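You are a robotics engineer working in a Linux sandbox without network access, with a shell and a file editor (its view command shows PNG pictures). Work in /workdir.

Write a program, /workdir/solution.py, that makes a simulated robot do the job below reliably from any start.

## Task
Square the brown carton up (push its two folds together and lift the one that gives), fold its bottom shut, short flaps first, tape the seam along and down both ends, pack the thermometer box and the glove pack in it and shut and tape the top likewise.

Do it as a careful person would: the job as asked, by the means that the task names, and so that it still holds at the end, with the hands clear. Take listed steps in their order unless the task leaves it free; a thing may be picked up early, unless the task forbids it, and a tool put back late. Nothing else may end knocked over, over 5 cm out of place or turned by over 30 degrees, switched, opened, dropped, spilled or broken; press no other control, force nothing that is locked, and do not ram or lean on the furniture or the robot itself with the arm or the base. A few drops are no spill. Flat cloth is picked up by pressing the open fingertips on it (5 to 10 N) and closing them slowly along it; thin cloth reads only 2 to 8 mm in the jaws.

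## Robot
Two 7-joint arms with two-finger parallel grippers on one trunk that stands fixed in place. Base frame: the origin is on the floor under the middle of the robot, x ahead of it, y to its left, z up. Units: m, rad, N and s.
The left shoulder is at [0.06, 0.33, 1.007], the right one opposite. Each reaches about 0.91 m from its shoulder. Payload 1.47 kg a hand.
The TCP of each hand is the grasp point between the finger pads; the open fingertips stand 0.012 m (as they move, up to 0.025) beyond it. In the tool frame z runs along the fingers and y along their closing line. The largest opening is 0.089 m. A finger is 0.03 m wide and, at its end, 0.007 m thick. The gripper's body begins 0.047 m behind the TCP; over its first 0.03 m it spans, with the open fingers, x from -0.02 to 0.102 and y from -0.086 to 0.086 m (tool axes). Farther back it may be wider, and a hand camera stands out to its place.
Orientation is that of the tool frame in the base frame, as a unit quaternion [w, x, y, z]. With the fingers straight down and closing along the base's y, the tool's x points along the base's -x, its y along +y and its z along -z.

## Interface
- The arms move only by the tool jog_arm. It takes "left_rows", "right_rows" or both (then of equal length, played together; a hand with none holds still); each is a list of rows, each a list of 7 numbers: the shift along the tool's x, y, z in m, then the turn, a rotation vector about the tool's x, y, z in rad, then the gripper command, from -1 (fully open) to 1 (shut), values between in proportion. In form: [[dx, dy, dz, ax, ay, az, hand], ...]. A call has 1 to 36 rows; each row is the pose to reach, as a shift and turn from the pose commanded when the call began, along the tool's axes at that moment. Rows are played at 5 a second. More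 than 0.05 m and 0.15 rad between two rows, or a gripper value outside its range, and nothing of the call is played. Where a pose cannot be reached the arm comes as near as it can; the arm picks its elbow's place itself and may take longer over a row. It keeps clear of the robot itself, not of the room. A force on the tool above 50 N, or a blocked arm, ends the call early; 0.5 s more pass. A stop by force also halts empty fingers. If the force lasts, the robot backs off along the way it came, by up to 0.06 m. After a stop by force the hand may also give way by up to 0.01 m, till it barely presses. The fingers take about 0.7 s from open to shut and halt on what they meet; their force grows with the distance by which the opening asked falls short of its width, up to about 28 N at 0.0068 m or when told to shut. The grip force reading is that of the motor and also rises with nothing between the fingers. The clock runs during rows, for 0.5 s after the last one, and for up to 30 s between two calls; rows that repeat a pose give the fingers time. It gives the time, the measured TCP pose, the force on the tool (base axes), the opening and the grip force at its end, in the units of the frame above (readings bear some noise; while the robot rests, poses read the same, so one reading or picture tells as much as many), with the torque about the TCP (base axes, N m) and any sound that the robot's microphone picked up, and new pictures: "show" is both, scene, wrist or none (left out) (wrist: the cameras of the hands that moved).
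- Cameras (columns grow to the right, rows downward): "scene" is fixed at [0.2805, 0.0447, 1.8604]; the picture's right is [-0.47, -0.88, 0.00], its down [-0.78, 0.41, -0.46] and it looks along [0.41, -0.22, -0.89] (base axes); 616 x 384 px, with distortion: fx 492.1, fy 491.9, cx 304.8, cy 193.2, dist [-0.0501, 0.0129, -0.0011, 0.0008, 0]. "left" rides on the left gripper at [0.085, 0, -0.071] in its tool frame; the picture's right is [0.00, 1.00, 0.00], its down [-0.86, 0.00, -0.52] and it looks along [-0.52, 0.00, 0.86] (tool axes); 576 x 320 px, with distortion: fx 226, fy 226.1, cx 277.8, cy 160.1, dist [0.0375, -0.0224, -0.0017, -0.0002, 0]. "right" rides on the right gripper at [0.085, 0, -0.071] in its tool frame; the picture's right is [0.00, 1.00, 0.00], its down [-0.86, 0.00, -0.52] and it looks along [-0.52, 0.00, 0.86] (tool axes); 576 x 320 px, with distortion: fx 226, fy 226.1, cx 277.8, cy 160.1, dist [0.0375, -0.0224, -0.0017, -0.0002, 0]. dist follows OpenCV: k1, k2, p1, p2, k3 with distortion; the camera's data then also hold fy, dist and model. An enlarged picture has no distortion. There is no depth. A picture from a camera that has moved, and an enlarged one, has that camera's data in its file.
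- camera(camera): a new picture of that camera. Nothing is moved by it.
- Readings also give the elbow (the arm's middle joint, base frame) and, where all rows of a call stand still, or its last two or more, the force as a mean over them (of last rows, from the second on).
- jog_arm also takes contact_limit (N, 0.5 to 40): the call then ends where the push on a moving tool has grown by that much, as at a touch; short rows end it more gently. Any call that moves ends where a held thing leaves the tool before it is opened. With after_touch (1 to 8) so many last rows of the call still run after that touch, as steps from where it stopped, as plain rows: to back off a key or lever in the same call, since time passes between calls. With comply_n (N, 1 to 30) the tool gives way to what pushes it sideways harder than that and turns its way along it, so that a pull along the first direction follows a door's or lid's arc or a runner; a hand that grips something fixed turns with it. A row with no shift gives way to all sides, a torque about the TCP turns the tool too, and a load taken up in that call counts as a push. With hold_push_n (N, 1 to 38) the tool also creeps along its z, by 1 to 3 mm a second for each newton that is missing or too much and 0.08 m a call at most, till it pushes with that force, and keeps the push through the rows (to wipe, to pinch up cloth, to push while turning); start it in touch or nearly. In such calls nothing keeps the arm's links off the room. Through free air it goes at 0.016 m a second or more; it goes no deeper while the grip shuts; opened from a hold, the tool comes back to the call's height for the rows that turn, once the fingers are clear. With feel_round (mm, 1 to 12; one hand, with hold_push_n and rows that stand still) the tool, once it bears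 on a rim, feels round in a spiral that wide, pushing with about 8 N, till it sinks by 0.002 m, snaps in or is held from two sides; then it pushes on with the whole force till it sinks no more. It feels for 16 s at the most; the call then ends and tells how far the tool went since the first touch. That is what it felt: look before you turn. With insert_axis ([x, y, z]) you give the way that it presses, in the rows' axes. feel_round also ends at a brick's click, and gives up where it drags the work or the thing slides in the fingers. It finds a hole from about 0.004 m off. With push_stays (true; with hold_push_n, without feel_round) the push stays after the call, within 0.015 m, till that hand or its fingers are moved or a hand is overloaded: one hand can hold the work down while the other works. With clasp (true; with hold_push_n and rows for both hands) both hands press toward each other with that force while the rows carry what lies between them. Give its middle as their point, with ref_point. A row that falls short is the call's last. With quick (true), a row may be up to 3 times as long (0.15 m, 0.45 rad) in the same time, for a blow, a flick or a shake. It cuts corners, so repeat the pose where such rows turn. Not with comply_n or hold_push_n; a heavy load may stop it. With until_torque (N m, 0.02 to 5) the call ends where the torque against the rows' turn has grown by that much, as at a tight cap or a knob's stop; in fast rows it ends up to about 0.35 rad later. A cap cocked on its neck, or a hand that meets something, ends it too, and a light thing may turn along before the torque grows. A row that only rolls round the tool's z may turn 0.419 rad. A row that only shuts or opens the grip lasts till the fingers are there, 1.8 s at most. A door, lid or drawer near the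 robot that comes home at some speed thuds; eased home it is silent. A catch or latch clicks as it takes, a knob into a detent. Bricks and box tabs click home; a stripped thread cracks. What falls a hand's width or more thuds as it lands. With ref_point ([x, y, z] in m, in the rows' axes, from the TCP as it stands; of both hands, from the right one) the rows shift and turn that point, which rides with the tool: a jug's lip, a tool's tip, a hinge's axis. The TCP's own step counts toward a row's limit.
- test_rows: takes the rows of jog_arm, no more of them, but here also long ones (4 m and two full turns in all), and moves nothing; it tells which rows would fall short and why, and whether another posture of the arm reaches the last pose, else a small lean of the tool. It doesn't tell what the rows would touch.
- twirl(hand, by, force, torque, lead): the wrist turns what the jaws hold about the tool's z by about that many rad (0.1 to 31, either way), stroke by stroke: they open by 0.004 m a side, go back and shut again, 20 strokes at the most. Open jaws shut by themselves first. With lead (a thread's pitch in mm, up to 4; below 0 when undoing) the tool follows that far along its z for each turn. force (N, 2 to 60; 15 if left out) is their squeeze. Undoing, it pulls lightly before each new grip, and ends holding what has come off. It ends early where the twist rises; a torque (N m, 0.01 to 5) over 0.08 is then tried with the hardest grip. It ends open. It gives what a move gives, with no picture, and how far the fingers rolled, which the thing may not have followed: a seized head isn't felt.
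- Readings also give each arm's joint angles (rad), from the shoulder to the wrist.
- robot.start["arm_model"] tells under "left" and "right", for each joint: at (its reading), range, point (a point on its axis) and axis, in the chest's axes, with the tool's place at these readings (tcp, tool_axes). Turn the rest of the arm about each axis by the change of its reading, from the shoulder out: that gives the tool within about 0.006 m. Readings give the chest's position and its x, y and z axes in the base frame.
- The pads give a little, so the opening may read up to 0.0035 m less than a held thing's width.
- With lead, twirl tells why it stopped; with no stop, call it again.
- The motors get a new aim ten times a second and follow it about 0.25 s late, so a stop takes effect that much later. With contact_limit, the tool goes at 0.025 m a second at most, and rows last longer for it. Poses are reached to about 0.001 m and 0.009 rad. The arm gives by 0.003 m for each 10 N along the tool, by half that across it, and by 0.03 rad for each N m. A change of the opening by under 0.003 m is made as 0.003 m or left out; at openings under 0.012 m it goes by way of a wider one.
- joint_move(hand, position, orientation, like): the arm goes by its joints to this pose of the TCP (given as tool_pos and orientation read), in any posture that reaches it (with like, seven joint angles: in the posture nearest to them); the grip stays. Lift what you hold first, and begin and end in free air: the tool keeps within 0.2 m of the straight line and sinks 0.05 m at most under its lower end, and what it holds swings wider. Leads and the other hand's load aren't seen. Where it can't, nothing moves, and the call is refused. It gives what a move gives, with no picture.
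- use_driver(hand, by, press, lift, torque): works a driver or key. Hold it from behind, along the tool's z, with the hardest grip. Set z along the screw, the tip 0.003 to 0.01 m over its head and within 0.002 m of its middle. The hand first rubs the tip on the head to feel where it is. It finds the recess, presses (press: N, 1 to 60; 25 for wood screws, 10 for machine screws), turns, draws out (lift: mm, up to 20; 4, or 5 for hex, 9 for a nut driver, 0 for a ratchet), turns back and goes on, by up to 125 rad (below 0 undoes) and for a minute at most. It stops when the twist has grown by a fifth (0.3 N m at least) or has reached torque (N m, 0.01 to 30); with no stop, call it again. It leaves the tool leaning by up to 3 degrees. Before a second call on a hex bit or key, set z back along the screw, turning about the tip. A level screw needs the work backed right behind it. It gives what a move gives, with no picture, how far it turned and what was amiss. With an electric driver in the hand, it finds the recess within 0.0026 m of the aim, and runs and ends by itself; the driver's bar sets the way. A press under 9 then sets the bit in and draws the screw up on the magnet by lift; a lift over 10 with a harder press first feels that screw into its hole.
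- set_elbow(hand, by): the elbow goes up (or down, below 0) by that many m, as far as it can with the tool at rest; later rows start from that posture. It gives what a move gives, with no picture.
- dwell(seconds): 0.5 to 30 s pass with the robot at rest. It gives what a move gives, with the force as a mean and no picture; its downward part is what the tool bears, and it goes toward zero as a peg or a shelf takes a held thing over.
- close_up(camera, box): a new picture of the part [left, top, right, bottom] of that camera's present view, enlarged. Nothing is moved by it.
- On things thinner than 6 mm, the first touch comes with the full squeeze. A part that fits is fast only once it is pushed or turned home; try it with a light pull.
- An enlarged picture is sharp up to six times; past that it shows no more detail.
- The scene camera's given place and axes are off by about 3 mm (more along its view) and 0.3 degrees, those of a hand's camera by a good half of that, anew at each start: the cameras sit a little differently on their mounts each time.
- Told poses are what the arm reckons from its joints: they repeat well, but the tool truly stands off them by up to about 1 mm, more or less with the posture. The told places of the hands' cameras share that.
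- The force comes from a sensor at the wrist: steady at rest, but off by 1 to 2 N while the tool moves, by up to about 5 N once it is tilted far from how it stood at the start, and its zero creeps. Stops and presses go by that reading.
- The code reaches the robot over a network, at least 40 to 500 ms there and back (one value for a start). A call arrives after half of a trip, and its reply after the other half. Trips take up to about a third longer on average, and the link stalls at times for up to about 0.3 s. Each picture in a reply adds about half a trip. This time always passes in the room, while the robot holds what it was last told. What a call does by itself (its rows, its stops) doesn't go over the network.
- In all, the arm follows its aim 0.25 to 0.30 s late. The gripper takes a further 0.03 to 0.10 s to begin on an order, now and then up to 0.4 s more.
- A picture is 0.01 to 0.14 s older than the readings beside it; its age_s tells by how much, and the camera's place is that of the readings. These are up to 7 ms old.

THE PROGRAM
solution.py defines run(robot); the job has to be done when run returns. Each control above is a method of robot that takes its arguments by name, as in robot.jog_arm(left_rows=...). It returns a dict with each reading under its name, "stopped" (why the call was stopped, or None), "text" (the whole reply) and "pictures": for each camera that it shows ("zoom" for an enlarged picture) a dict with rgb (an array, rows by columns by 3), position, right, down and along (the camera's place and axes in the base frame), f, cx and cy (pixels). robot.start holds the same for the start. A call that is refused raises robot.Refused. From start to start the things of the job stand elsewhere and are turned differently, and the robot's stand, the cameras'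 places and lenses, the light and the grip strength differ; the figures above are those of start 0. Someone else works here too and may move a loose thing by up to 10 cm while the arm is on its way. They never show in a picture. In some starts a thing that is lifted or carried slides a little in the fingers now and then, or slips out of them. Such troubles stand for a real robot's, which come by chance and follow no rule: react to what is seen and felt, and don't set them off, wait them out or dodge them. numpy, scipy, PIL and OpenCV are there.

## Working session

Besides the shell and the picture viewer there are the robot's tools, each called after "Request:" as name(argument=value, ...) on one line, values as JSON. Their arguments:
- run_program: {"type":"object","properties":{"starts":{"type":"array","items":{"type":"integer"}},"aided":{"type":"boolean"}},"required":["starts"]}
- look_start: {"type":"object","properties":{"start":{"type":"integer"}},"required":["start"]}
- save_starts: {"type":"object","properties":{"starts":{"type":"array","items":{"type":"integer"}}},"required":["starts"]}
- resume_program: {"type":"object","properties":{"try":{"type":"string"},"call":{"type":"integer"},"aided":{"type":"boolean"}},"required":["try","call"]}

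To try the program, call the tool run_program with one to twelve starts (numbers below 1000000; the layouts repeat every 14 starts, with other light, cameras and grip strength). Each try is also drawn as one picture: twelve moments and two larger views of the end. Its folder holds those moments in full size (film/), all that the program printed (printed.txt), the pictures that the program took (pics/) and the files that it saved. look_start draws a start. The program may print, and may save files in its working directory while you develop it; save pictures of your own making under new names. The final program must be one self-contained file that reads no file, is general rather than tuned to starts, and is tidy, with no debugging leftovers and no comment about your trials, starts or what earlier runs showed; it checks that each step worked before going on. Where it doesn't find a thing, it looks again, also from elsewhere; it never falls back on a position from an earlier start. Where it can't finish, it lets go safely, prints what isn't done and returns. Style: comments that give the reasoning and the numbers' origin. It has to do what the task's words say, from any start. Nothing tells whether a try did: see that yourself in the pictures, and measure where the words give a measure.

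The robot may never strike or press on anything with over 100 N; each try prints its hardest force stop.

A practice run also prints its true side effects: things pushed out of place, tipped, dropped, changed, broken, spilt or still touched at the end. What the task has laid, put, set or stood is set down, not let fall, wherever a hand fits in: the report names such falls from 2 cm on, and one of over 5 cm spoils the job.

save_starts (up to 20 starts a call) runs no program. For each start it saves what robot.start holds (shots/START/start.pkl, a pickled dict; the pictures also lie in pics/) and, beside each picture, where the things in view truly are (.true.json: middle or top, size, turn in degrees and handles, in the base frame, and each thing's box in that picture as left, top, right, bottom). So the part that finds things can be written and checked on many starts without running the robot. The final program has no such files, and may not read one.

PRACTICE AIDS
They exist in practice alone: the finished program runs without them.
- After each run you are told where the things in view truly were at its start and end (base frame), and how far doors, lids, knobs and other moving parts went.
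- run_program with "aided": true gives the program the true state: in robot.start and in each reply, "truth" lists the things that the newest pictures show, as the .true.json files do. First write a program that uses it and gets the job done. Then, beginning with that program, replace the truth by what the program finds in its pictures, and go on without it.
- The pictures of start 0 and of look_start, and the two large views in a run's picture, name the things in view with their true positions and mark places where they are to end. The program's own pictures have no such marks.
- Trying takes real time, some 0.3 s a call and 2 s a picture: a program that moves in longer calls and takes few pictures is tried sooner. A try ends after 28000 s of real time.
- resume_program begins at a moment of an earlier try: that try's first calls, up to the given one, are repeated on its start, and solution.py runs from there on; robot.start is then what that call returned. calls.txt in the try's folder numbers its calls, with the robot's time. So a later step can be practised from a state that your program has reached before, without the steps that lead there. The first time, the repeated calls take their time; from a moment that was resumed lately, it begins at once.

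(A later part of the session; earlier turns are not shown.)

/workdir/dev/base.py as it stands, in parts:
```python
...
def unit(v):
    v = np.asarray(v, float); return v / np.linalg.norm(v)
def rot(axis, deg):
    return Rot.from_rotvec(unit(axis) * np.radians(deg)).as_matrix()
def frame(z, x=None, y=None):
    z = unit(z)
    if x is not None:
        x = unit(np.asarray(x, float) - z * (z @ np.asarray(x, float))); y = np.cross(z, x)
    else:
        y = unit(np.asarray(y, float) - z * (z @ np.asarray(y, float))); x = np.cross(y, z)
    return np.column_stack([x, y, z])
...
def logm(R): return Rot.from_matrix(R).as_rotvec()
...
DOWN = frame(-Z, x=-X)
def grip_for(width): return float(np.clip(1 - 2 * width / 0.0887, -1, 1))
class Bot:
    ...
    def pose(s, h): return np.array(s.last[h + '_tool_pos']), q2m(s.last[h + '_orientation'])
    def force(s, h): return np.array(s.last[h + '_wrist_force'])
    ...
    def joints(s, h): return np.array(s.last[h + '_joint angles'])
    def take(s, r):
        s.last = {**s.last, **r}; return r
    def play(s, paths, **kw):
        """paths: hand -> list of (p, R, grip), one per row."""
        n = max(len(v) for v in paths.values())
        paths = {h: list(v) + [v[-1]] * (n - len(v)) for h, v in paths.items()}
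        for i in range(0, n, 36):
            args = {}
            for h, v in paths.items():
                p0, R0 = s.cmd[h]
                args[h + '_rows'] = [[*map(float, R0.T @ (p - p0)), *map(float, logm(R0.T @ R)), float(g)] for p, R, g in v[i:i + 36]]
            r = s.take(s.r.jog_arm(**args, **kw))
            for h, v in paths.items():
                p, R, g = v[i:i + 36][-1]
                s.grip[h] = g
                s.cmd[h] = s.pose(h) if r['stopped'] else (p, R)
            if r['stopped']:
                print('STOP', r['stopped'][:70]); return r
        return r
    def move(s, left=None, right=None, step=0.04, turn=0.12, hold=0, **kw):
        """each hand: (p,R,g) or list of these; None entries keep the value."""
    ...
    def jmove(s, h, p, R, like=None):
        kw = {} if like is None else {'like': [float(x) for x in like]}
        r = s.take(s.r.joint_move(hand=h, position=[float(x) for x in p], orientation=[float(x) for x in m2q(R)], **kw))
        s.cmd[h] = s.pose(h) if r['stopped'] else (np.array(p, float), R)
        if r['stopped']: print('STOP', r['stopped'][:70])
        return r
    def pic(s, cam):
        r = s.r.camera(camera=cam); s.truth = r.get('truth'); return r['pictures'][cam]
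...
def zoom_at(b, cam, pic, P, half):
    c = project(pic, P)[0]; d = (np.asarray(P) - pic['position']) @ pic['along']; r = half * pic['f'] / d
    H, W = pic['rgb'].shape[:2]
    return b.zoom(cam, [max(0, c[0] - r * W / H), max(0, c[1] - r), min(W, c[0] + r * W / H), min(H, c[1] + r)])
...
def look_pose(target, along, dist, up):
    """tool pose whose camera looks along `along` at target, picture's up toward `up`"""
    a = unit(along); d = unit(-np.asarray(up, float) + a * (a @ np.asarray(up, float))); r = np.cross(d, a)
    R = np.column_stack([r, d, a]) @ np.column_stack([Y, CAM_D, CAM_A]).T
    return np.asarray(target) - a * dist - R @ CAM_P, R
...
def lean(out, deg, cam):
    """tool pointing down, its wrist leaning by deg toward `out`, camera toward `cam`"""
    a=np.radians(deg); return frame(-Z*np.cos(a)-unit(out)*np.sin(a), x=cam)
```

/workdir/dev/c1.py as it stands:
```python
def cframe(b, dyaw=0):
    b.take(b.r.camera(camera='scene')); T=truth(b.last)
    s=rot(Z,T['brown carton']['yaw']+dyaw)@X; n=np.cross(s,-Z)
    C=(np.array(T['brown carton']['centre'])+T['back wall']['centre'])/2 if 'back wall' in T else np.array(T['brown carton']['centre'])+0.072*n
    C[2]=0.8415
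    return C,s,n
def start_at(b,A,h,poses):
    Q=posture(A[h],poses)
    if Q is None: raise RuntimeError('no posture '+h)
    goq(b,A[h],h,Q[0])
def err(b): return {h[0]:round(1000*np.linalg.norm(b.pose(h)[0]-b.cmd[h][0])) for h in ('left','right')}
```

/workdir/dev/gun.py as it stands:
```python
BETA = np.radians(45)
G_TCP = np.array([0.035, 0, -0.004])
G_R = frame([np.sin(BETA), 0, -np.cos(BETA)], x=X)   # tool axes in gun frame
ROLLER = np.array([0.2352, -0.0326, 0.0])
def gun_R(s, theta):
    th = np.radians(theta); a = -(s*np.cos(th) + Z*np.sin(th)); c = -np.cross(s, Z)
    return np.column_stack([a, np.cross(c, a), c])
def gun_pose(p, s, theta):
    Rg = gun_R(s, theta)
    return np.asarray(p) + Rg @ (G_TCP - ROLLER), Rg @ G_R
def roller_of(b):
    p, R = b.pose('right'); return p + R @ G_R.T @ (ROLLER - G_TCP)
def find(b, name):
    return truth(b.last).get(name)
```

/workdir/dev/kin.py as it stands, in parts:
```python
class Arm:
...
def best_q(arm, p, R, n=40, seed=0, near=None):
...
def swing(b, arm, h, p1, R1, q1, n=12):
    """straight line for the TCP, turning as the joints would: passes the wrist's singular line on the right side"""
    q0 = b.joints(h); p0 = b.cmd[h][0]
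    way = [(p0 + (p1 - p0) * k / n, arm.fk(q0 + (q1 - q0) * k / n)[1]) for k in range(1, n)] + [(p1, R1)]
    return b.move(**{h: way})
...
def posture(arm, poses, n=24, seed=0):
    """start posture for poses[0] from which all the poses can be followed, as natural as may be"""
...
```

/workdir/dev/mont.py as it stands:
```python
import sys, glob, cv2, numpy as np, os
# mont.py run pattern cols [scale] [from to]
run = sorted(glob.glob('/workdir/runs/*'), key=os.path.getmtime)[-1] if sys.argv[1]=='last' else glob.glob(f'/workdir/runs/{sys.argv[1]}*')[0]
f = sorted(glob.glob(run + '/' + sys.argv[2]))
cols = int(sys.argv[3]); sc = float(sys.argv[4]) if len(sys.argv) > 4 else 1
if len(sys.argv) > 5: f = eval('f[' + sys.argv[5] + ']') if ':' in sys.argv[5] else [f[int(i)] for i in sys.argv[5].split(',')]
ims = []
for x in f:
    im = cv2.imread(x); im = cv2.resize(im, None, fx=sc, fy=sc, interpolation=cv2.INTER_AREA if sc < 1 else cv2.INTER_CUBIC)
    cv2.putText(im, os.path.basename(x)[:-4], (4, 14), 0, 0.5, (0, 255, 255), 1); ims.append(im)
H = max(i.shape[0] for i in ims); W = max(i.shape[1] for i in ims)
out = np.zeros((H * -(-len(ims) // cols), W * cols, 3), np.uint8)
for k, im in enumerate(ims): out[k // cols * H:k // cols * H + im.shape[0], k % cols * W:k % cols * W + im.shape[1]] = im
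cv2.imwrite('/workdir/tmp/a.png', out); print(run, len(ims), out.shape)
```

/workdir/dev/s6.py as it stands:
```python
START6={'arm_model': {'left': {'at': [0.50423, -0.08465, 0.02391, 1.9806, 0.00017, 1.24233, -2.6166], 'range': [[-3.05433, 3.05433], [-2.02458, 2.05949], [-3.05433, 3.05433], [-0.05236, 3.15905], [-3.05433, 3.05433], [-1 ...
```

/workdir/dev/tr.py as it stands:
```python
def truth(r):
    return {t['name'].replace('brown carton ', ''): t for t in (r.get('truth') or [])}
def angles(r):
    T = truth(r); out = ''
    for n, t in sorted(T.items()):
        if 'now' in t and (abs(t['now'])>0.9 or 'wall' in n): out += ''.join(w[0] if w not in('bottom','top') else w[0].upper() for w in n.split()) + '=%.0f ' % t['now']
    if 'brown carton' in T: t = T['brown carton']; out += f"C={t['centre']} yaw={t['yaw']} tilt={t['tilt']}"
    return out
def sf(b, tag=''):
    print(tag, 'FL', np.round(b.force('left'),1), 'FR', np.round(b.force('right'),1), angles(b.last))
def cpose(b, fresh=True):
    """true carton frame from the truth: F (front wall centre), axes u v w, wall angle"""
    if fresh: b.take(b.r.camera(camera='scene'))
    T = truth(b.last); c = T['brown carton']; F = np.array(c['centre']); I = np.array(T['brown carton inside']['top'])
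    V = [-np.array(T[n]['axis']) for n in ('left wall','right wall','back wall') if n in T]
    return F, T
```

View /workdir/tmp/a.png

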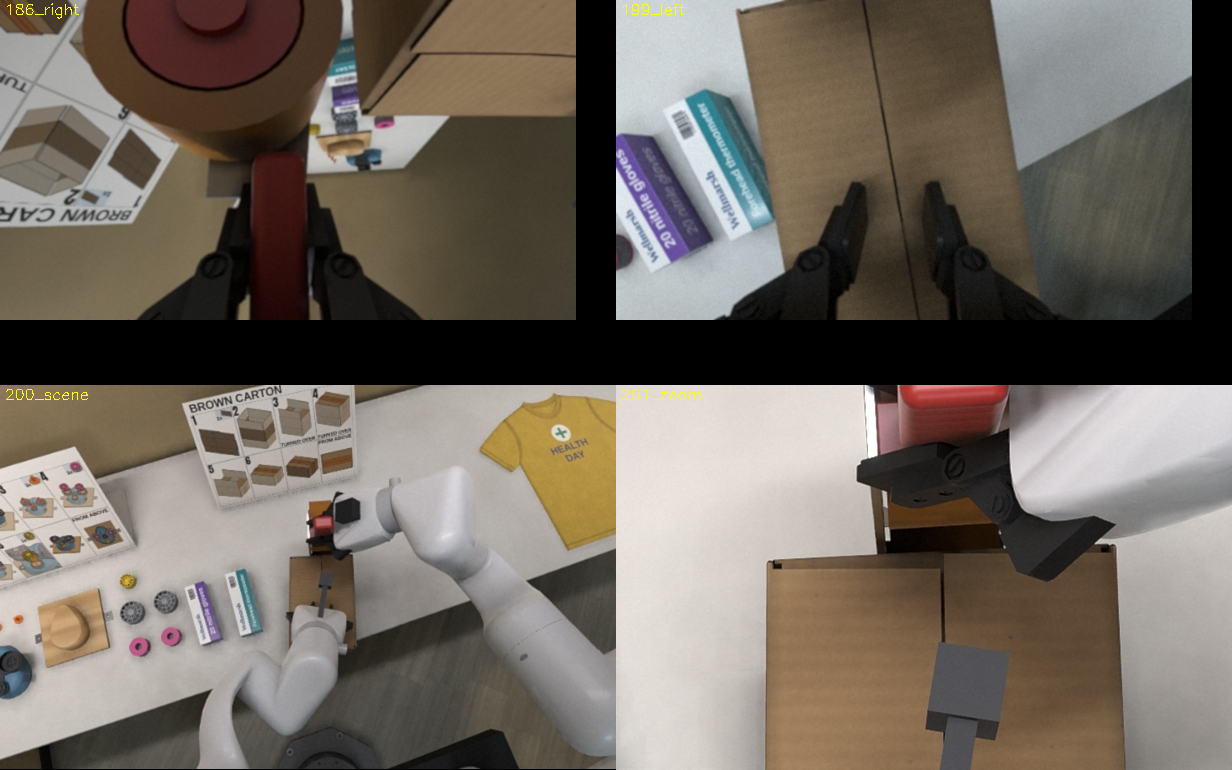

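```bash
cd /workdir/dev; cat > e19.py <<'EOF'
def main(robot):
    b = Bot(robot); A = {h:Arm(START6, h) for h in ('left','right')}
    C,s,n=cframe(b,1); top=0.896; C[2]=0
    f0={'left':np.array([0.3,0,0]),'right':b.force('right')}
    def rep(tag):
        r=roller_of(b)-C-top*Z
        print(tag,*[np.round([(b.force(h)-f0[h])@k for k in (s,n,Z)],1) for h in ('left','right')],err(b),np.round([1000*r@k for k in (s,n,Z)]),angles(b.last).replace('lBf=89','').replace('rBf=89',''))
    pl=b.cmd['left'][0]; dn=((C-pl)@n)*n
    b.move(left=(pl+dn-0.008*Z,None,grip_for(0.035)),step=0.003,hold=3)
    P=lambda x,z,th: gun_pose(C+x*s+(top+z)*Z,s,th)
    first=[(P(-.14,-.03,90)[0]+0.14*n,P(0,0,90)[1]),P(-.14,-.05,90),P(-.122,0,90),P(-.11,.012,90),P(0,.012,70)]
    r=b.move(right=(b.cmd['right'][0]+0.1*Z,)); print(err(b), [k for k in r if not k.startswith(('left_','right_'))], r['text'][:300])
    b.cmd['right']=b.pose('right')
    Q=posture(A['right'],first); r=swing(b,A['right'],'right',*first[0],Q[0]); print(err(b))
    b.move(right=P(-.135,-.05,90),hold=2); b.take(robot.camera(camera='right')); print(find(b,'red tape gun'),roller_of(b)); f0['right']=b.force('right'); rep('pre')
    if err(b)['r']>8: return
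    for x,z in ((-.122,-.05),(-.115,-.05),(-.112,-.05),(-.112,-.035),(-.112,-.015),(-.112,0),(-.11,.003),(-.105,.004),(-.09,.004),(-.07,.004),(-.05,.004)):
        b.move(right=P(x,z,90),step=0.005,hold=2); rep((x,z))
    b.pic('left'); pic=b.pic('scene'); zoom_at(b,'scene',pic,C+top*Z-0.08*s,0.08); print([k for k in truth(b.last)])
EOF
./mk.sh base.py kin.py tr.py gun.py s6.py c1.py e19.py tail.py
```

```text
(no output)
```

Request:
resume_program(try="030_start6", call=136, aided=true)

```text
start 6: the program ran to its end; ended at 334 s after 20 calls; force stops 0; side effects: pc carton back bottom is still touched; pc carton front bottom is still touched; pc gun is still touched; picture: runs/033_start6/film.png
truly, at the start (base frame, m): brown carton middle [0.618, -0.161, 0.722], turned -89.0 degrees; thermometer box middle [0.674, 0.044, 0.74], turned -2.0 degrees; brown carton inside top [0.574, -0.162, 0.793], turned -89.0 degrees; glove pack middle [0.681, 0.152, 0.739], turned 1.0 degrees; brown carton back bottom flap middle [0.535, -0.302, 0.731], turned to 0.0 degrees (shut 90.0, open 0.0); brown carton front bottom flap middle [0.532, -0.163, 0.722], turned to 0.0 degrees (shut 90.0, open 0.0); brown carton left bottom flap middle [0.535, -0.127, 0.728], turned to 0.0 degrees (shut 90.0, open 0.0); pleated filter middle [0.65, 0.25, 0.731], turned 180.0 degrees; brown carton back wall middle [0.621, -0.301, 0.731], turned to 178.0 degrees (shut 90.0, open 0.0); brown carton left wall middle [0.617, -0.126, 0.728], turned to 2.0 degrees (shut 90.0, open 0.0); pleated filter middle [0.65, 0.335, 0.731], turned 180.0 degrees; filter cover middle [0.745, 0.243, 0.732], turned 180.0 degrees; brown carton left top flap middle [0.7, -0.124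, 0.728], turned to 0.0 degrees (shut 90.0, open 0.0)
truly, at the end (base frame, m): brown carton middle [0.619, -0.067, 0.841], turned 160.0 degrees; thermometer box middle [0.674, 0.044, 0.74], turned -2.0 degrees; brown carton inside top [0.595, -0.134, 0.886], turned 160.0 degrees; glove pack middle [0.681, 0.152, 0.739], turned 1.0 degrees; brown carton right bottom flap middle [0.531, -0.11, 0.888], turned to 90.0 degrees (shut 90.0, open 0.0); brown carton front bottom flap middle [0.607, -0.1, 0.892], turned to 90.3 degrees (shut 90.0, open 0.0); brown carton back bottom flap middle [0.589, -0.171, 0.892], turned to 90.3 degrees (shut 90.0, open 0.0); red tape gun middle [0.692, -0.166, 1.047], turned -69.0 degrees; brown carton right wall middle [0.497, -0.1, 0.841], turned to 92.6 degrees (shut 90.0, open 0.0); brown carton left bottom flap middle [0.664, -0.161, 0.888], turned to 90.0 degrees (shut 90.0, open 0.0); brown carton back wall middle [0.577, -0.204, 0.841], turned to 87.4 degrees (shut 90.0, open 0.0); brown carton left wall middle [0.699, -0.172, 0.841], turned to 92.6 degrees (shut 90.0, open 0.0); pleated filter middle [0.65, 0.25, 0.731], turned 180.0 degrees; filter cover middle [0.745, 0.243, 0.732], turned 180.0 degrees
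truly, parts that move: brown carton back bottom flap turns from 90 (shut) to 0 (open) degrees: 0 at the start, 0 to 90.3 on the way, 90.3 at the end; brown carton front bottom flap turns from 90 (shut) to 0 (open) degrees: 0 at the start, 0 to 90.3 on the way, 90.3 at the end; brown carton left bottom flap turns from 90 (shut) to 0 (open) degrees: 0 at the start, 0 to 90 on the way, 90 at the end; brown carton back wall turns from 90 (shut) to 0 (open) degrees: 178 at the start, 87.4 to 178 on the way, 87.4 at the end; brown carton left wall turns from 90 (shut) to 0 (open) degrees: 2 at the start, 2 to 92.6 on the way, 92.6 at the end; brown carton left top flap turns from 90 (shut) to 0 (open) degrees: 0 at the start, 0 to 0 on the way, 0 at the end; brown carton right bottom flap turns from 90 (shut) to 0 (open) degrees: 89.3 at the start, 89.3 to 90 on the way, 90 at the end; brown carton right wall turns from 90 (shut) to 0 (open) degrees: 92.6 at the start, 92.6 to 92.6 on the way, 92.6 at the end
un', 'centre': [0.772, -0.193, 0.986], 'size': [0.307, 0.125, 0.058], 'yaw': -103.0, 'tilt': 89, 'foot_top_z': [0.832, 1.14], 'handles': [[0.756, -0.186, 1.079]]} [ 0.7251 -0.177   0.8439]
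pre [ 1.1 -1.1 13.6] [0. 0. 0.] {'l': 3, 'r': 3} [-134.    1.  -52.] bBf=90 bw=87 fBf=90 lBf=90 lw=93 rBf=90 rw=93 C=[0.619, -0.067, 0.841] yaw=160.0 tilt=90
(-0.122, -0.05) [ 1.1 -1.1 13.5] [-0.9  0.   0.5] {'l': 3, 'r': 2} [-122.    1.  -52.] bBf=90 bw=87 fBf=90 lBf=90 lw=93 rBf=90 rw=93 C=[0.619, -0.067, 0.841] yaw=160.0 tilt=90
(-0.115, -0.05) [ 1.2 -1.1 13.7] [-3.8 -0.4  0.1] {'l': 3, 'r': 2} [-120.    2.  -52.] bBf=90 bw=87 fBf=90 lBf=90 lw=93 rBf=90 rw=93 C=[0.619, -0.067, 0.841] yaw=160.0 tilt=90
(-0.112, -0.05) [ 1.5 -1.2 13.7] [-5.  -0.3  0.4] {'l': 3, 'r': 2} [-119.    2.  -52.] bBf=90 bw=87 fBf=90 lBf=90 lw=93 rBf=90 rw=93 C=[0.619, -0.067, 0.841] yaw=160.0 tilt=90
(-0.112, -0.035) [ 1.7 -1.1 13.7] [-5.1 -0.7  0.1] {'l': 3, 'r': 2} [-119.    2.  -37.] bBf=90 bw=87 fBf=90 lBf=90 lw=93 rBf=90 rw=93 C=[0.619, -0.067, 0.841] yaw=160.0 tilt=90
(-0.112, -0.015) [ 2.1 -1.2 14.1] [-4.8 -0.3  0.2] {'l': 3, 'r': 2} [-119.    2.  -17.] bBf=90 bw=87 fBf=90 lBf=90 lw=93 rBf=90 rw=93 C=[0.619, -0.067, 0.841] yaw=160.0 tilt=90
(-0.112, 0) [ 1.4 -1.1 13.5] [-3.3 -0.2  2.4] {'l': 3, 'r': 2} [-116.    2.    1.] bBf=90 bw=87 fBf=90 lBf=90 lw=93 rBf=90 rw=93 C=[0.619, -0.067, 0.841] yaw=160.0 tilt=90
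(-0.11, 0.003) [ 1.5 -1.2 13.7] [-3.5 -0.2  1.1] {'l': 3, 'r': 2} [-114.    2.    2.] bBf=90 bw=87 fBf=90 lBf=90 lw=93 rBf=90 rw=93 C=[0.619, -0.067, 0.841] yaw=160.0 tilt=90
(-0.105, 0.004) [ 1.7 -1.1 13.7] [-5.7 -0.4  2.9] {'l': 3, 'r': 2} [-113.    1.    4.] bBf=90 bw=87 fBf=90 lBf=90 lw=93 rBf=90 rw=93 C=[0.619, -0.067, 0.841] yaw=160.0 tilt=90
(-0.09, 0.004) [ 0.8 -0.9 13.3] [-1.1  0.1  9. ] {'l': 3, 'r': 6} [-89.  -1.   9.] bBf=90 bw=87 fBf=90 lBf=90 lw=93 rBf=90 rw=93 C=[0.619, -0.067, 0.841] yaw=160.0 tilt=90
(-0.07, 0.004) [ 1.  -0.8 13.3] [-1.5  0.2  8.9] {'l': 3, 'r': 6} [-69.  -1.  10.] bBf=90 bw=87 fBf=90 lBf=90 lw=93 rBf=90 rw=93 C=[0.619, -0.067, 0.841] yaw=160.0 tilt=90
(-0.05, 0.004) [ 1.  -0.9 13.3] [-1.1 -0.2  8.8] {'l': 3, 'r': 6} [-49.  -0.  10.] bBf=90 bw=87 fBf=90 lBf=90 lw=93 rBf=90 rw=93 C=[0.619, -0.067, 0.841] yaw=160.0 tilt=90
['brown carton', 'thermometer box', 'inside', 'glove pack', 'right bottom flap', 'front bottom flap', 'back bottom flap', 'red tape gun', 'right wall', 'left bottom flap', 'back wall', 'left wall', 'pleated filter', 'filter cover']
```

```bash
cd /workdir; head -c 900 runs/033_start6/printed.txt; python3 dev/mont.py 033 'pics/*.png' 2 1 -4:
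```

```text
{'l': 3, 'r': 66} ['stopped', 'text', 'time_s', 'right hand out of reach, approached as far as the arm can', "right joints allow a turn about the tool's z of", 'chest position', 'chest axes', 'truth', 'pictures'] time_s: 304.0
left_tool_pos: [0.5594, -0.1181, 0.9229]
left_orientation: [0.066, 0.935, -0.234, 0.259]
left_wrist_force: [-0.4, 1.7, 13.5]
left_torque: [0.13, 0.08, 0.01]
left_grip_width: 0.0343
left_grasp_force: 3.8
left_joint angles: [0.552, 0.431, 0.209, 1.808, -0.511, 0.424, 0.646]
left_elbow: [
{'l': 3, 'r': 1}
{'name': 'red tape gun', 'centre': [0.772, -0.193, 0.986], 'size': [0.307, 0.125, 0.058], 'yaw': -103.0, 'tilt': 89, 'foot_top_z': [0.832, 1.14], 'handles': [[0.756, -0.186, 1.079]]} [ 0.7251 -0.177   0.8439]
pre [ 1.1 -1.1 13.6] [0. 0. 0.] {'l': 3, 'r': 3} [-134.    1.  -52.] bBf=90 bw=87 fBf=90 lBf=90 lw=93 rBf=90 rw=93 C=[0.619, -0.067, 0.841] yaw=160.0 tilt=90
(-/workdir/runs/033_start6 4 (770, 1232, 3)
```

View /workdir/tmp/a.png

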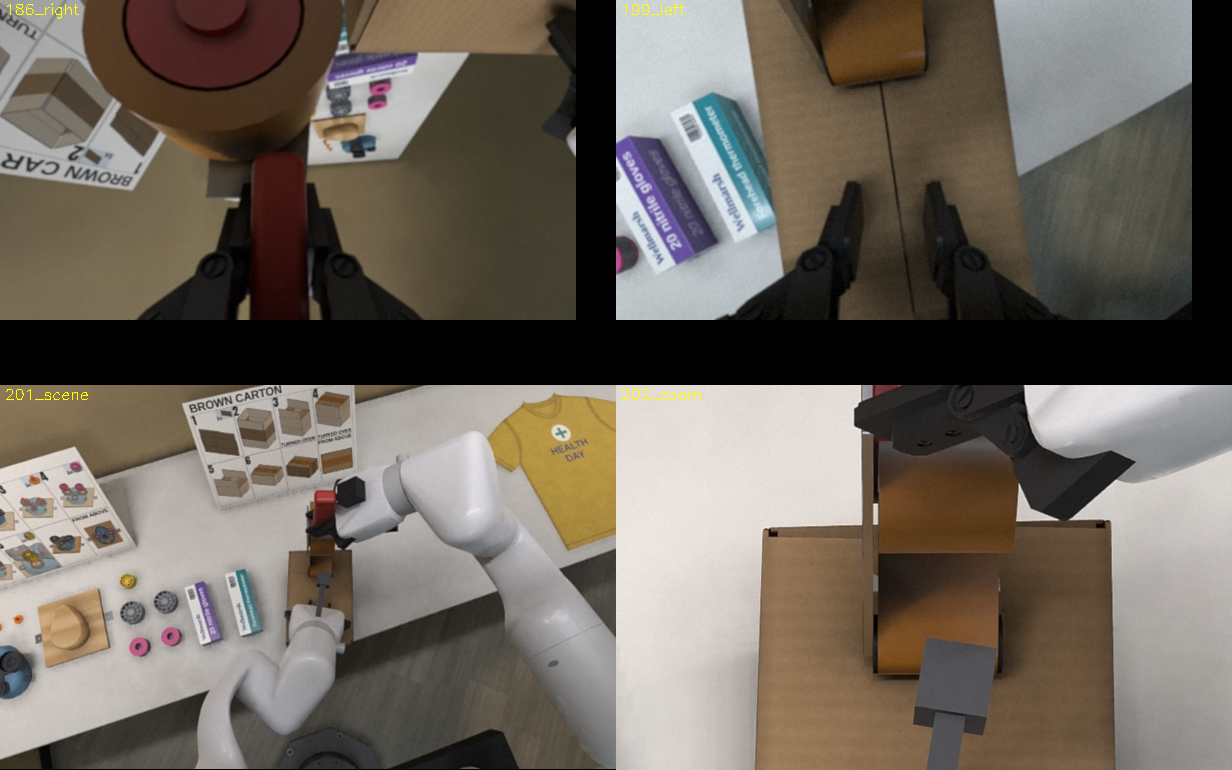

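```bash
cd /workdir/dev; tail -4 ../runs/033_start6/calls.txt; python3 - <<'EOF'
s=open('base.py').read()
s=s.replace("s.cmd[h] = s.pose(h) if r['stopped'] else (p, R)\n            if r['stopped']:\n                print('STOP', r['stopped'][:70]); return r",
"short = [k for k in r if k.startswith(h + ' hand')]\n                if short: print('SHORT', short[0][:60], str(r[short[0]])[:80])\n                s.cmd[h] = s.pose(h) if r['stopped'] or short else (p, R)\n            if r['stopped']:\n                print('STOP', r['stopped'][:70]); return r")
open('base.py','w').write(s)
EOF
cat > e20.py <<'EOF'
def main(robot):
    b = Bot(robot); A = {h:Arm(START6, h) for h in ('left','right')}
    C,s,n=cframe(b,1); top=0.896; C[2]=0
    f0={'left':np.array([0.3,0,0]),'right':b.force('right')-9*Z+s}
    def rep(tag):
        r=roller_of(b)-C-top*Z
        print(tag,*[np.round([(b.force(h)-f0[h])@k for k in (s,n,Z)],1) for h in ('left','right')],np.round([1000*r@k for k in (s,n,Z)]),[ (k,v) for k,v in b.last.items() if 'sound' in k])
    P=lambda x,z,th: gun_pose(C+x*s+(top+z)*Z,s,th)
    b.cmd['right']=P(-.05,.004,90)
    for x,z in ((-.03,.004),(-.01,.004),(-.01,.02),(-.01,.05)):
        b.move(right=P(x,z,90),step=0.005,hold=2); rep((x,z))
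    b.pic('left'); b.pic('right')
    b.move(right=(b.cmd['right'][0]+0.06*n,),step=0.01,hold=2); rep('side')
    b.pic('left'); b.pic('right')
    b.move(right=(b.cmd['right'][0]+0.1*n,),step=0.01,hold=2); rep('side')
    b.pic('left'); pic=b.pic('scene'); zoom_at(b,'scene',pic,C+top*Z-0.05*s,0.1); print([k for k in truth(b.last)])
EOF
./mk.sh base.py kin.py tr.py gun.py s6.py c1.py e20.py tail.py
```

```text
153 332.6 s jog_arm
154 332.9 s camera
155 333.3 s camera
156 333.7 s close_up
```

Request:
resume_program(try="033_start6", call=153, aided=true)

```text
start 6: the program ran to its end; ended at 350 s after 14 calls; force stops 0; side effects: pc carton back bottom is still touched; pc carton front bottom is still touched; pc gun is still touched; picture: runs/034_start6/film.png
truly, at the start (base frame, m): brown carton middle [0.618, -0.161, 0.722], turned -89.0 degrees; thermometer box middle [0.674, 0.044, 0.74], turned -2.0 degrees; brown carton inside top [0.574, -0.162, 0.793], turned -89.0 degrees; glove pack middle [0.681, 0.152, 0.739], turned 1.0 degrees; brown carton back bottom flap middle [0.535, -0.302, 0.731], turned to 0.0 degrees (shut 90.0, open 0.0); brown carton front bottom flap middle [0.532, -0.163, 0.722], turned to 0.0 degrees (shut 90.0, open 0.0); brown carton left bottom flap middle [0.535, -0.127, 0.728], turned to 0.0 degrees (shut 90.0, open 0.0); pleated filter middle [0.65, 0.25, 0.731], turned 180.0 degrees; brown carton back wall middle [0.621, -0.301, 0.731], turned to 178.0 degrees (shut 90.0, open 0.0); brown carton left wall middle [0.617, -0.126, 0.728], turned to 2.0 degrees (shut 90.0, open 0.0); pleated filter middle [0.65, 0.335, 0.731], turned 180.0 degrees; filter cover middle [0.745, 0.243, 0.732],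 turned 180.0 degrees; brown carton left top flap middle [0.7, -0.124, 0.728], turned to 0.0 degrees (shut 90.0, open 0.0)
truly, at the end (base frame, m): brown carton middle [0.619, -0.067, 0.841], turned 160.0 degrees; thermometer box middle [0.674, 0.044, 0.74], turned -2.0 degrees; brown carton inside top [0.595, -0.135, 0.886], turned 160.0 degrees; glove pack middle [0.681, 0.152, 0.739], turned 1.0 degrees; brown carton right bottom flap middle [0.531, -0.11, 0.888], turned to 90.0 degrees (shut 90.0, open 0.0); brown carton front bottom flap middle [0.607, -0.101, 0.892], turned to 90.3 degrees (shut 90.0, open 0.0); brown carton back bottom flap middle [0.589, -0.171, 0.892], turned to 90.3 degrees (shut 90.0, open 0.0); red tape gun middle [0.602, -0.304, 1.086], turned -95.0 degrees; brown carton right wall middle [0.497, -0.1, 0.841], turned to 92.6 degrees (shut 90.0, open 0.0); brown carton left bottom flap middle [0.664, -0.161, 0.888], turned to 90.0 degrees (shut 90.0, open 0.0); brown carton back wall middle [0.577, -0.204, 0.841], turned to 87.4 degrees (shut 90.0, open 0.0); brown carton left wall middle [0.699, -0.172, 0.841], turned to 92.6 degrees (shut 90.0, open 0.0); pleated filter middle [0.65, 0.25, 0.731], turned 180.0 degrees; filter cover middle [0.745, 0.243, 0.732], turned 180.0 degrees
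truly, parts that move: brown carton back bottom flap turns from 90 (shut) to 0 (open) degrees: 0 at the start, 0 to 90.3 on the way, 90.3 at the end; brown carton front bottom flap turns from 90 (shut) to 0 (open) degrees: 0 at the start, 0 to 90.3 on the way, 90.3 at the end; brown carton left bottom flap turns from 90 (shut) to 0 (open) degrees: 0 at the start, 0 to 90 on the way, 90 at the end; brown carton back wall turns from 90 (shut) to 0 (open) degrees: 178 at the start, 87.4 to 178 on the way, 87.4 at the end; brown carton left wall turns from 90 (shut) to 0 (open) degrees: 2 at the start, 2 to 92.6 on the way, 92.6 at the end; brown carton left top flap turns from 90 (shut) to 0 (open) degrees: 0 at the start, 0 to 0 on the way, 0 at the end; brown carton right bottom flap turns from 90 (shut) to 0 (open) degrees: 89.3 at the start, 89.3 to 90 on the way, 90 at the end; brown carton right wall turns from 90 (shut) to 0 (open) degrees: 92.6 at the start, 92.6 to 92.6 on the way, 92.6 at the end
(-0.03, 0.004) [ 0.9 -0.8 13.2] [-0.8  0.4  9.4] [-29.  -3.  10.] []
(-0.01, 0.004) [ 0.8 -0.9 13.3] [-1.5  0.2  9.3] [-10.  -3.  10.] []
(-0.01, 0.02) [ 1.2 -0.8 13.6] [-0.2  0.2  0.3] [-9. -2. 18.] []
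(-0.01, 0.05) [ 1.1 -1.  13.5] [-0.1  0.4 -0.1] [-8. -2. 47.] []
side [ 1.1 -0.9 13.5] [-0.4  0.   0.3] [-9. 59. 48.] []
side [ 1.1 -0.9 13.4] [-0.1  0.1  0.4] [ -9. 158.  49.] []
['brown carton', 'thermometer box', 'inside', 'glove pack', 'right bottom flap', 'front bottom flap', 'back bottom flap', 'red tape gun', 'right wall', 'left bottom flap', 'back wall', 'left wall', 'pleated filter', 'filter cover']
```

```bash
cd /workdir; python3 dev/mont.py last 'pics/*.png' 2 1 -7:-1; python3 dev/mont.py last 'pics/*.png' 2 0.9 1,2,3,5,6,7
```

```text
/workdir/runs/034_start6 6 (1152, 1232, 3)
/workdir/runs/034_start6 6 (1038, 1108, 3)
```

View /workdir/tmp/a.png

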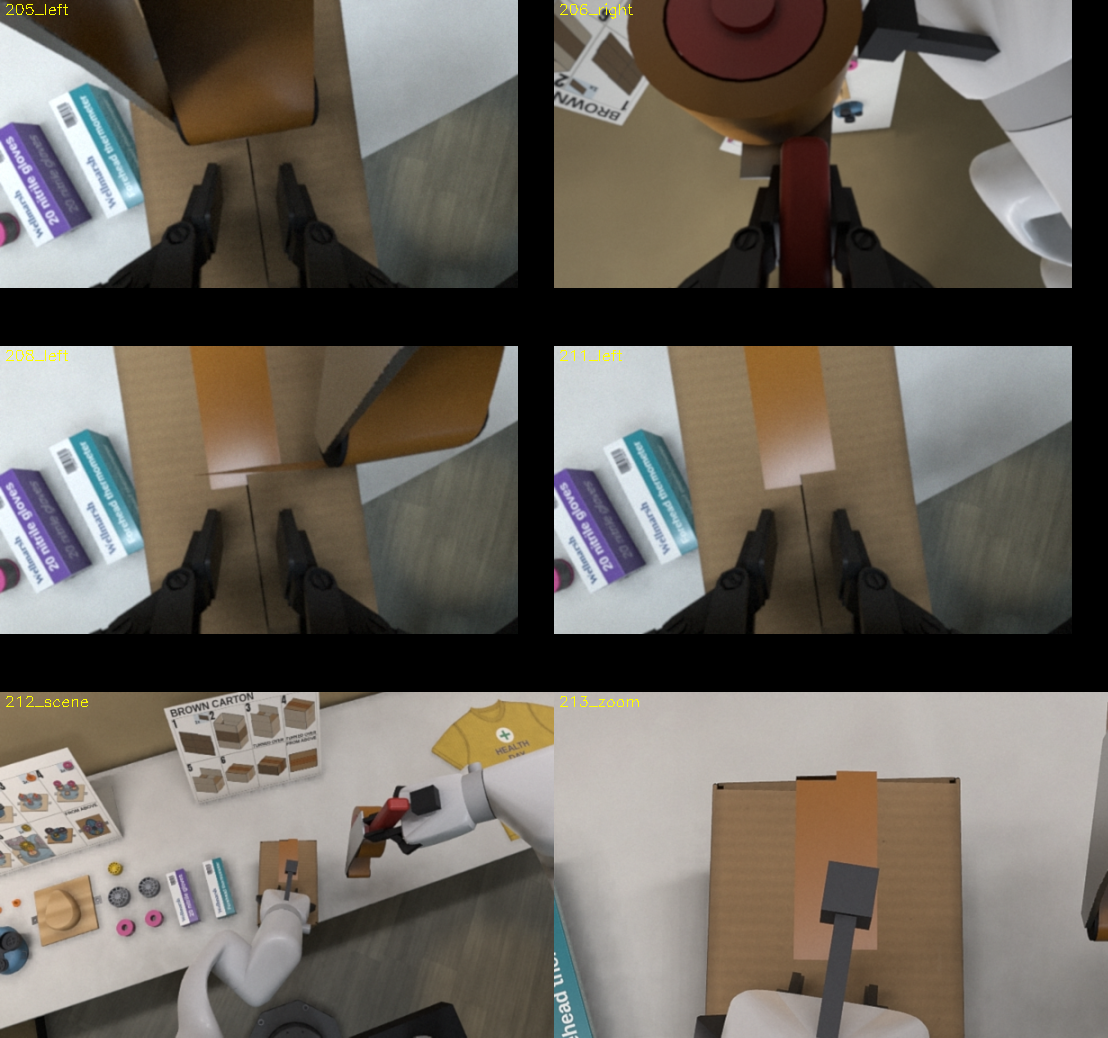

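```bash
cd /workdir/dev
cat > e21.py <<'EOF'
def main(robot):
    global G_R,G_TCP
    b = Bot(robot); A = {h:Arm(START6, h) for h in ('left','right')}
    C,s,n=cframe(b,1); top=0.896
    b.move(left=(b.cmd['left'][0]+0.02*Z,),step=0.005,hold=4); print(angles(b.last))
    b.move(left=(b.cmd['left'][0]+0.08*Z,),hold=8); print(angles(b.last))
    b.jmove('left',[0.5,0.5,1.0],DOWN); pic=b.pic('scene'); zoom_at(b,'scene',pic,C+0.05*Z,0.12); print(angles(b.last))
    p0,R0=b.cmd['right']
    for beta,gt in ((45,[0.035,0,-0.004]),(35,[0.045,0,0.005])):
      G_TCP=np.array(gt); G_R=frame([np.sin(np.radians(beta)),0,-np.cos(np.radians(beta))],x=X)
      for c in ((.60,-.14),(.63,-.14),(.61,-.18),(.64,-.18)):
        out=''
        for psi in (115,125,135,145,155,165):
            s=rot(Z,psi)@X; n=np.cross(s,-Z); C=np.array([*c,0])
            P=lambda x,z,th: gun_pose(C+x*s+(top+z)*Z,s,th)
            way=[P(-.14,.02,88),P(-.125,-.05,88),P(-.12,.012,88),P(0,.012,88),P(.06,.012,60),P(.115,.012,42),P(.12,-.05,42),P(.125,-.055,65),P(.15,0,65)]
            rows=[[*map(float,R0.T@(p-p0)),*map(float,logm(R0.T@R)),1.0] for p,R in way]
            r=robot.test_rows(right_rows=rows); k=[k for k in r if 'short' in k]
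            if k and psi==165 and beta==45 and c[0]==.6: print(r[k[0]])
            import re
            out+=f' {psi}:'+(','.join(re.findall(r'rows? ([0-9, to-]+)',str(r[k[0]])))[:14] if k else 'ok')
        print(beta,c,out)
EOF
./mk.sh base.py kin.py tr.py gun.py s6.py c1.py e21.py tail.py; tail -2 ../runs/034_start6/calls.txt
```

```text
166 349.8 s camera
167 350.2 s close_up
```

Request:
resume_program(try="034_start6", call=165, aided=true)

```text
start 6: the program ran to its end; ended at 374 s after 54 calls; force stops 0; side effects: pc gun is still touched; picture: runs/035_start6/film.png
truly, at the start (base frame, m): brown carton middle [0.618, -0.161, 0.722], turned -89.0 degrees; thermometer box middle [0.674, 0.044, 0.74], turned -2.0 degrees; brown carton inside top [0.574, -0.162, 0.793], turned -89.0 degrees; glove pack middle [0.681, 0.152, 0.739], turned 1.0 degrees; brown carton back bottom flap middle [0.535, -0.302, 0.731], turned to 0.0 degrees (shut 90.0, open 0.0); brown carton front bottom flap middle [0.532, -0.163, 0.722], turned to 0.0 degrees (shut 90.0, open 0.0); brown carton left bottom flap middle [0.535, -0.127, 0.728], turned to 0.0 degrees (shut 90.0, open 0.0); pleated filter middle [0.65, 0.25, 0.731], turned 180.0 degrees; brown carton back wall middle [0.621, -0.301, 0.731], turned to 178.0 degrees (shut 90.0, open 0.0); brown carton left wall middle [0.617, -0.126, 0.728], turned to 2.0 degrees (shut 90.0, open 0.0); pleated filter middle [0.65, 0.335, 0.731], turned 180.0 degrees; filter cover middle [0.745, 0.243, 0.732], turned 180.0 degrees; brown carton left top flap middle [0.7, -0.124, 0.728], turned to 0.0 degrees (shut 90.0, open 0.0)
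truly, at the end (base frame, m): brown carton middle [0.618, -0.065, 0.841], turned 160.0 degrees; thermometer box middle [0.674, 0.044, 0.74], turned -2.0 degrees; brown carton inside top [0.594, -0.133, 0.886], turned 160.0 degrees; glove pack middle [0.681, 0.152, 0.739], turned 1.0 degrees; red tape gun middle [0.602, -0.304, 1.086], turned -97.0 degrees; brown carton back bottom flap middle [0.588, -0.169, 0.892], turned to 90.3 degrees (shut 90.0, open 0.0); brown carton left bottom flap middle [0.664, -0.159, 0.888], turned to 90.0 degrees (shut 90.0, open 0.0); brown carton back wall middle [0.576, -0.203, 0.841], turned to 87.4 degrees (shut 90.0, open 0.0); brown carton front bottom flap middle [0.606, -0.099, 0.892], turned to 90.3 degrees (shut 90.0, open 0.0); brown carton right bottom flap middle [0.531, -0.108, 0.888], turned to 90.0 degrees (shut 90.0, open 0.0); brown carton left wall middle [0.698, -0.17, 0.841], turned to 92.6 degrees (shut 90.0, open 0.0); pleated filter middle [0.65, 0.335, 0.731], turned 180.0 degrees; brown carton right wall middle [0.496, -0.098, 0.841], turned to 92.6 degrees (shut 90.0, open 0.0); filter cover middle [0.745, 0.335, 0.732], turned 180.0 degrees; pleated filter middle [0.65, 0.25, 0.731], turned 180.0 degrees; filter cover middle [0.745, 0.243, 0.732], turned 180.0 degrees
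truly, parts that move: brown carton back bottom flap turns from 90 (shut) to 0 (open) degrees: 0 at the start, 0 to 90.3 on the way, 90.3 at the end; brown carton front bottom flap turns from 90 (shut) to 0 (open) degrees: 0 at the start, 0 to 90.3 on the way, 90.3 at the end; brown carton left bottom flap turns from 90 (shut) to 0 (open) degrees: 0 at the start, 0 to 90 on the way, 90 at the end; brown carton back wall turns from 90 (shut) to 0 (open) degrees: 178 at the start, 87.4 to 178 on the way, 87.4 at the end; brown carton left wall turns from 90 (shut) to 0 (open) degrees: 2 at the start, 2 to 92.6 on the way, 92.6 at the end; brown carton left top flap turns from 90 (shut) to 0 (open) degrees: 0 at the start, 0 to 0 on the way, 0 at the end; brown carton right bottom flap turns from 90 (shut) to 0 (open) degrees: 90 at the start, 90 to 90 on the way, 90 at the end; brown carton right wall turns from 90 (shut) to 0 (open) degrees: 92.6 at the start, 92.6 to 92.6 on the way, 92.6 at the end
bBf=90 bw=87 fBf=90 lBf=90 lw=93 rBf=90 rw=93 C=[0.618, -0.065, 0.841] yaw=160.0 tilt=90
bBf=90 bw=87 fBf=90 lBf=90 lw=93 rBf=90 rw=93 C=[0.618, -0.065, 0.841] yaw=160.0 tilt=90
bBf=90 bw=87 fBf=90 lBf=90 lw=93 rBf=90 rw=93 C=[0.618, -0.065, 0.841] yaw=160.0 tilt=90
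45 (0.6, -0.14)  115:6, 7 ,6 125:ok 135:ok 145:ok 155:ok 165:ok
45 (0.63, -0.14)  115:ok 125:ok 135:ok 145:ok 155:ok 165:1 ,1
45 (0.61, -0.18)  115:ok 125:ok 135:ok 145:ok 155:ok 165:ok
45 (0.64, -0.18)  115:ok 125:ok 135:ok 145:ok 155:ok 165:1, 2, 7 ,1
35 (0.6, -0.14)  115:ok 125:ok 135:ok 145:ok 155:ok 165:ok
35 (0.63, -0.14)  115:ok 125:ok 135:ok 145:ok 155:ok 165:ok
35 (0.61, -0.18)  115:ok 125:ok 135:ok 145:ok 155:ok 165:ok
35 (0.64, -0.18)  115:ok 125:ok 135:ok 145:ok 155:ok 165:1 ,1
```

```bash
cd /workdir/dev; cat > geo.py <<'EOF'
def hand_pts(w):
    g=np.linspace(0,.86,200); y=.035+.035465*np.cos(g)-.042039*np.sin(g)-.026; g=g[np.argmin(abs(y-w/2))]
    yj=.035+.035465*np.cos(g)-.042039*np.sin(g); zj=.0591+.035465*np.sin(g)+.042039*np.cos(g)-.15; tip=zj+.061
    ek=(.041+.045*np.cos(g)-.015*np.sin(g), .0591+.045*np.sin(g)+.015*np.cos(g)-.15)
    prof=[(w/2,tip,.016),(w/2+.007,tip,.016),(w/2+.012,tip-.035,.016),(yj+.007,zj,.014),(*ek,.012),(.05,-.1,.012)]
    P=[]
    for a,c in zip(prof[:-1],prof[1:]):
        for t in np.linspace(0,1,6):
            y,z,x=np.array(a)*(1-t)+np.array(c)*t
            P+=[(sx*x,sy*y,z) for sx in (-1,1) for sy in (-1,1)]
    def box(x,y,z): return [(a,c,d) for a in np.linspace(*x,3) for c in np.linspace(*y,3) for d in np.linspace(*z,4)]
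    P+=box((-.02,.02),(-.03,.03),(-.047,-.075))+box((-.037,.037),(-.04,.04),(-.075,-.155))+box((.08,.115),(-.02,.02),(-.07,-.10))+box((-.057,-.03),(-.017,.017),(-.083,-.118))
    P+=[(.04*np.cos(a),.04*np.sin(a),z) for a in np.arange(8)*np.pi/4 for z in (-.16,-.2,-.25,-.29)]
    return np.array(P)
EOF
cat > ../tmp/t4.py <<'EOF'
import sys; sys.path.insert(0,'/workdir/dev')
for f in ('base','kin','s6','geo'): exec(open(f'/workdir/dev/{f}.py').read())
A={h:Arm(START6,h) for h in ('left','right')}
H=hand_pts(0)
for c,psi in (((.598,-.135),161),((.61,-.15),150),((.61,-.15),140),((.60,-.15),130)):
  s=rot(Z,psi)@X; n=np.cross(s,-Z); C=np.array([*c,.896])
  for k in (0.5,1,1.5):
    out=''
    for deg in (30,40,50):
      d=unit(-n+k*s); R=lean(d,deg,d); W=H@R.T; lo=W[np.argmin(W[:,2])]
      p=C+0.03*s-0.06*n-lo; m=((W+p-C)@n).max()
      q=best_q(A['left'],p+0.04*Z,R,n=8)
      out+=f' | {deg} nmax={m:.3f} q4={"--" if q is None else round(q[3],2)}'
    print(c,psi,k,out)
EOF
python3 ../tmp/t4.py; sed -n 150,160p ../runs/034_start6/calls.txt
```

```text
(0.598, -0.135) 161 0.5  | 30 nmax=-0.033 q4=1.6 | 40 nmax=-0.035 q4=1.72 | 50 nmax=0.074 q4=1.32
(0.598, -0.135) 161 1  | 30 nmax=-0.027 q4=1.74 | 40 nmax=-0.037 q4=1.87 | 50 nmax=0.041 q4=1.4
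(0.598, -0.135) 161 1.5  | 30 nmax=-0.018 q4=1.79 | 40 nmax=-0.026 q4=1.94 | 50 nmax=0.027 q4=1.44
(0.61, -0.15) 150 0.5  | 30 nmax=-0.033 q4=1.31 | 40 nmax=-0.036 q4=1.42 | 50 nmax=0.074 q4=1.03
(0.61, -0.15) 150 1  | 30 nmax=-0.027 q4=1.51 | 40 nmax=-0.036 q4=1.66 | 50 nmax=0.041 q4=1.15
(0.61, -0.15) 150 1.5  | 30 nmax=-0.018 q4=1.59 | 40 nmax=-0.024 q4=1.75 | 50 nmax=0.027 q4=1.21
(0.61, -0.15) 140 0.5  | 30 nmax=-0.033 q4=1.07 | 40 nmax=-0.036 q4=1.17 | 50 nmax=0.074 q4=0.8
(0.61, -0.15) 140 1  | 30 nmax=-0.027 q4=1.34 | 40 nmax=-0.037 q4=1.48 | 50 nmax=0.041 q4=0.99
(0.61, -0.15) 140 1.5  | 30 nmax=-0.018 q4=1.46 | 40 nmax=-0.024 q4=1.61 | 50 nmax=0.027 q4=1.07
(0.6, -0.15) 130 0.5  | 30 nmax=-0.033 q4=0.8 | 40 nmax=-0.036 q4=0.88 | 50 nmax=0.074 q4=0.43
(0.6, -0.15) 130 1  | 30 nmax=-0.027 q4=1.19 | 40 nmax=-0.037 q4=1.31 | 50 nmax=0.041 q4=0.87
(0.6, -0.15) 130 1.5  | 30 nmax=-0.018 q4=1.34 | 40 nmax=-0.026 q4=1.48 | 50 nmax=0.027 q4=0.98
150 326.6 s jog_arm
151 328.5 s jog_arm
152 330.6 s jog_arm
153 332.6 s jog_arm
154 332.9 s camera
155 335.1 s jog_arm
156 337.1 s jog_arm
157 339.2 s jog_arm
158 341.6 s jog_arm
159 341.9 s camera
160 342.3 s camera
```

```bash
cd /workdir/dev; cat > e22.py <<'EOF'
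def main(robot):
    b = Bot(robot); A = {h:Arm(START6, h) for h in ('left','right')}
    C,s,n=cframe(b,1); top=0.896; C[2]=0
    f0={'left':np.array([0.3,0,0]),'right':b.force('right')-9*Z+s}
    def rep(tag):
        r=roller_of(b)-C-top*Z
        print(tag,*[np.round([(b.force(h)-f0[h])@k for k in (s,n,Z)],1) for h in ('left','right')],np.round([1000*r@k for k in (s,n,Z)]),angles(b.last)[-42:-8],[ (k,v) for k,v in b.last.items() if 'sound' in k or 'heard' in k])
    P=lambda x,z,th: gun_pose(C+x*s+(top+z)*Z,s,th)
    b.cmd['right']=P(-.01,.004,90)
    d=unit(-n+.8*s); R=lean(d,35,d); W=hand_pts(0)@R.T; W=W[:8*3]; p=C+top*Z+0.04*s-0.06*n-W[np.argmin(W[:,2])]
    b.move(left=(b.cmd['left'][0]+0.04*Z,),step=0.01); b.move(left=(b.cmd['left'][0]+0.04*Z-0.1*n+0.03*s,None,1))
    q=best_q(A['left'],p+0.04*Z,R,near=b.joints('left')); swing(b,A['left'],'left',p+0.04*Z-0.03*n,R,q)
    b.move(left=(p+0.01*Z,),hold=2); f0['left']=b.force('left'); b.move(left=(p-0.012*Z,),step=0.004,hold=2); rep('hold')
    for w in (((.03,.004,80),(.06,.004,60)),((.09,.004,42),(.105,.004,42)),((.113,.001,42),(.115,-.005,42)),((.114,-.025,42),),((.114,-.05,42),),((.114,-.05,50),),((.117,-.05,57),),((.12,-.05,65),)):
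        b.move(right=[P(*k) for k in w],step=0.006,turn=0.05,hold=2); rep(w[-1])
    b.pic('left'); b.pic('right')
    b.move(right=P(.14,-.05,65),step=0.006,hold=2); rep('off'); b.pic('left');b.pic('right')
    b.move(right=P(.17,.0,65),step=0.01,hold=2); b.move(left=(p+0.05*Z,)); 
    b.move(left=look_pose(C+0.85*Z+0.11*s,-s+0.7*n-0.6*Z,0.25,Z)); b.pic('left')
EOF
./mk.sh base.py kin.py tr.py gun.py s6.py c1.py geo.py e22.py tail.py
```

```text
(no output)
```

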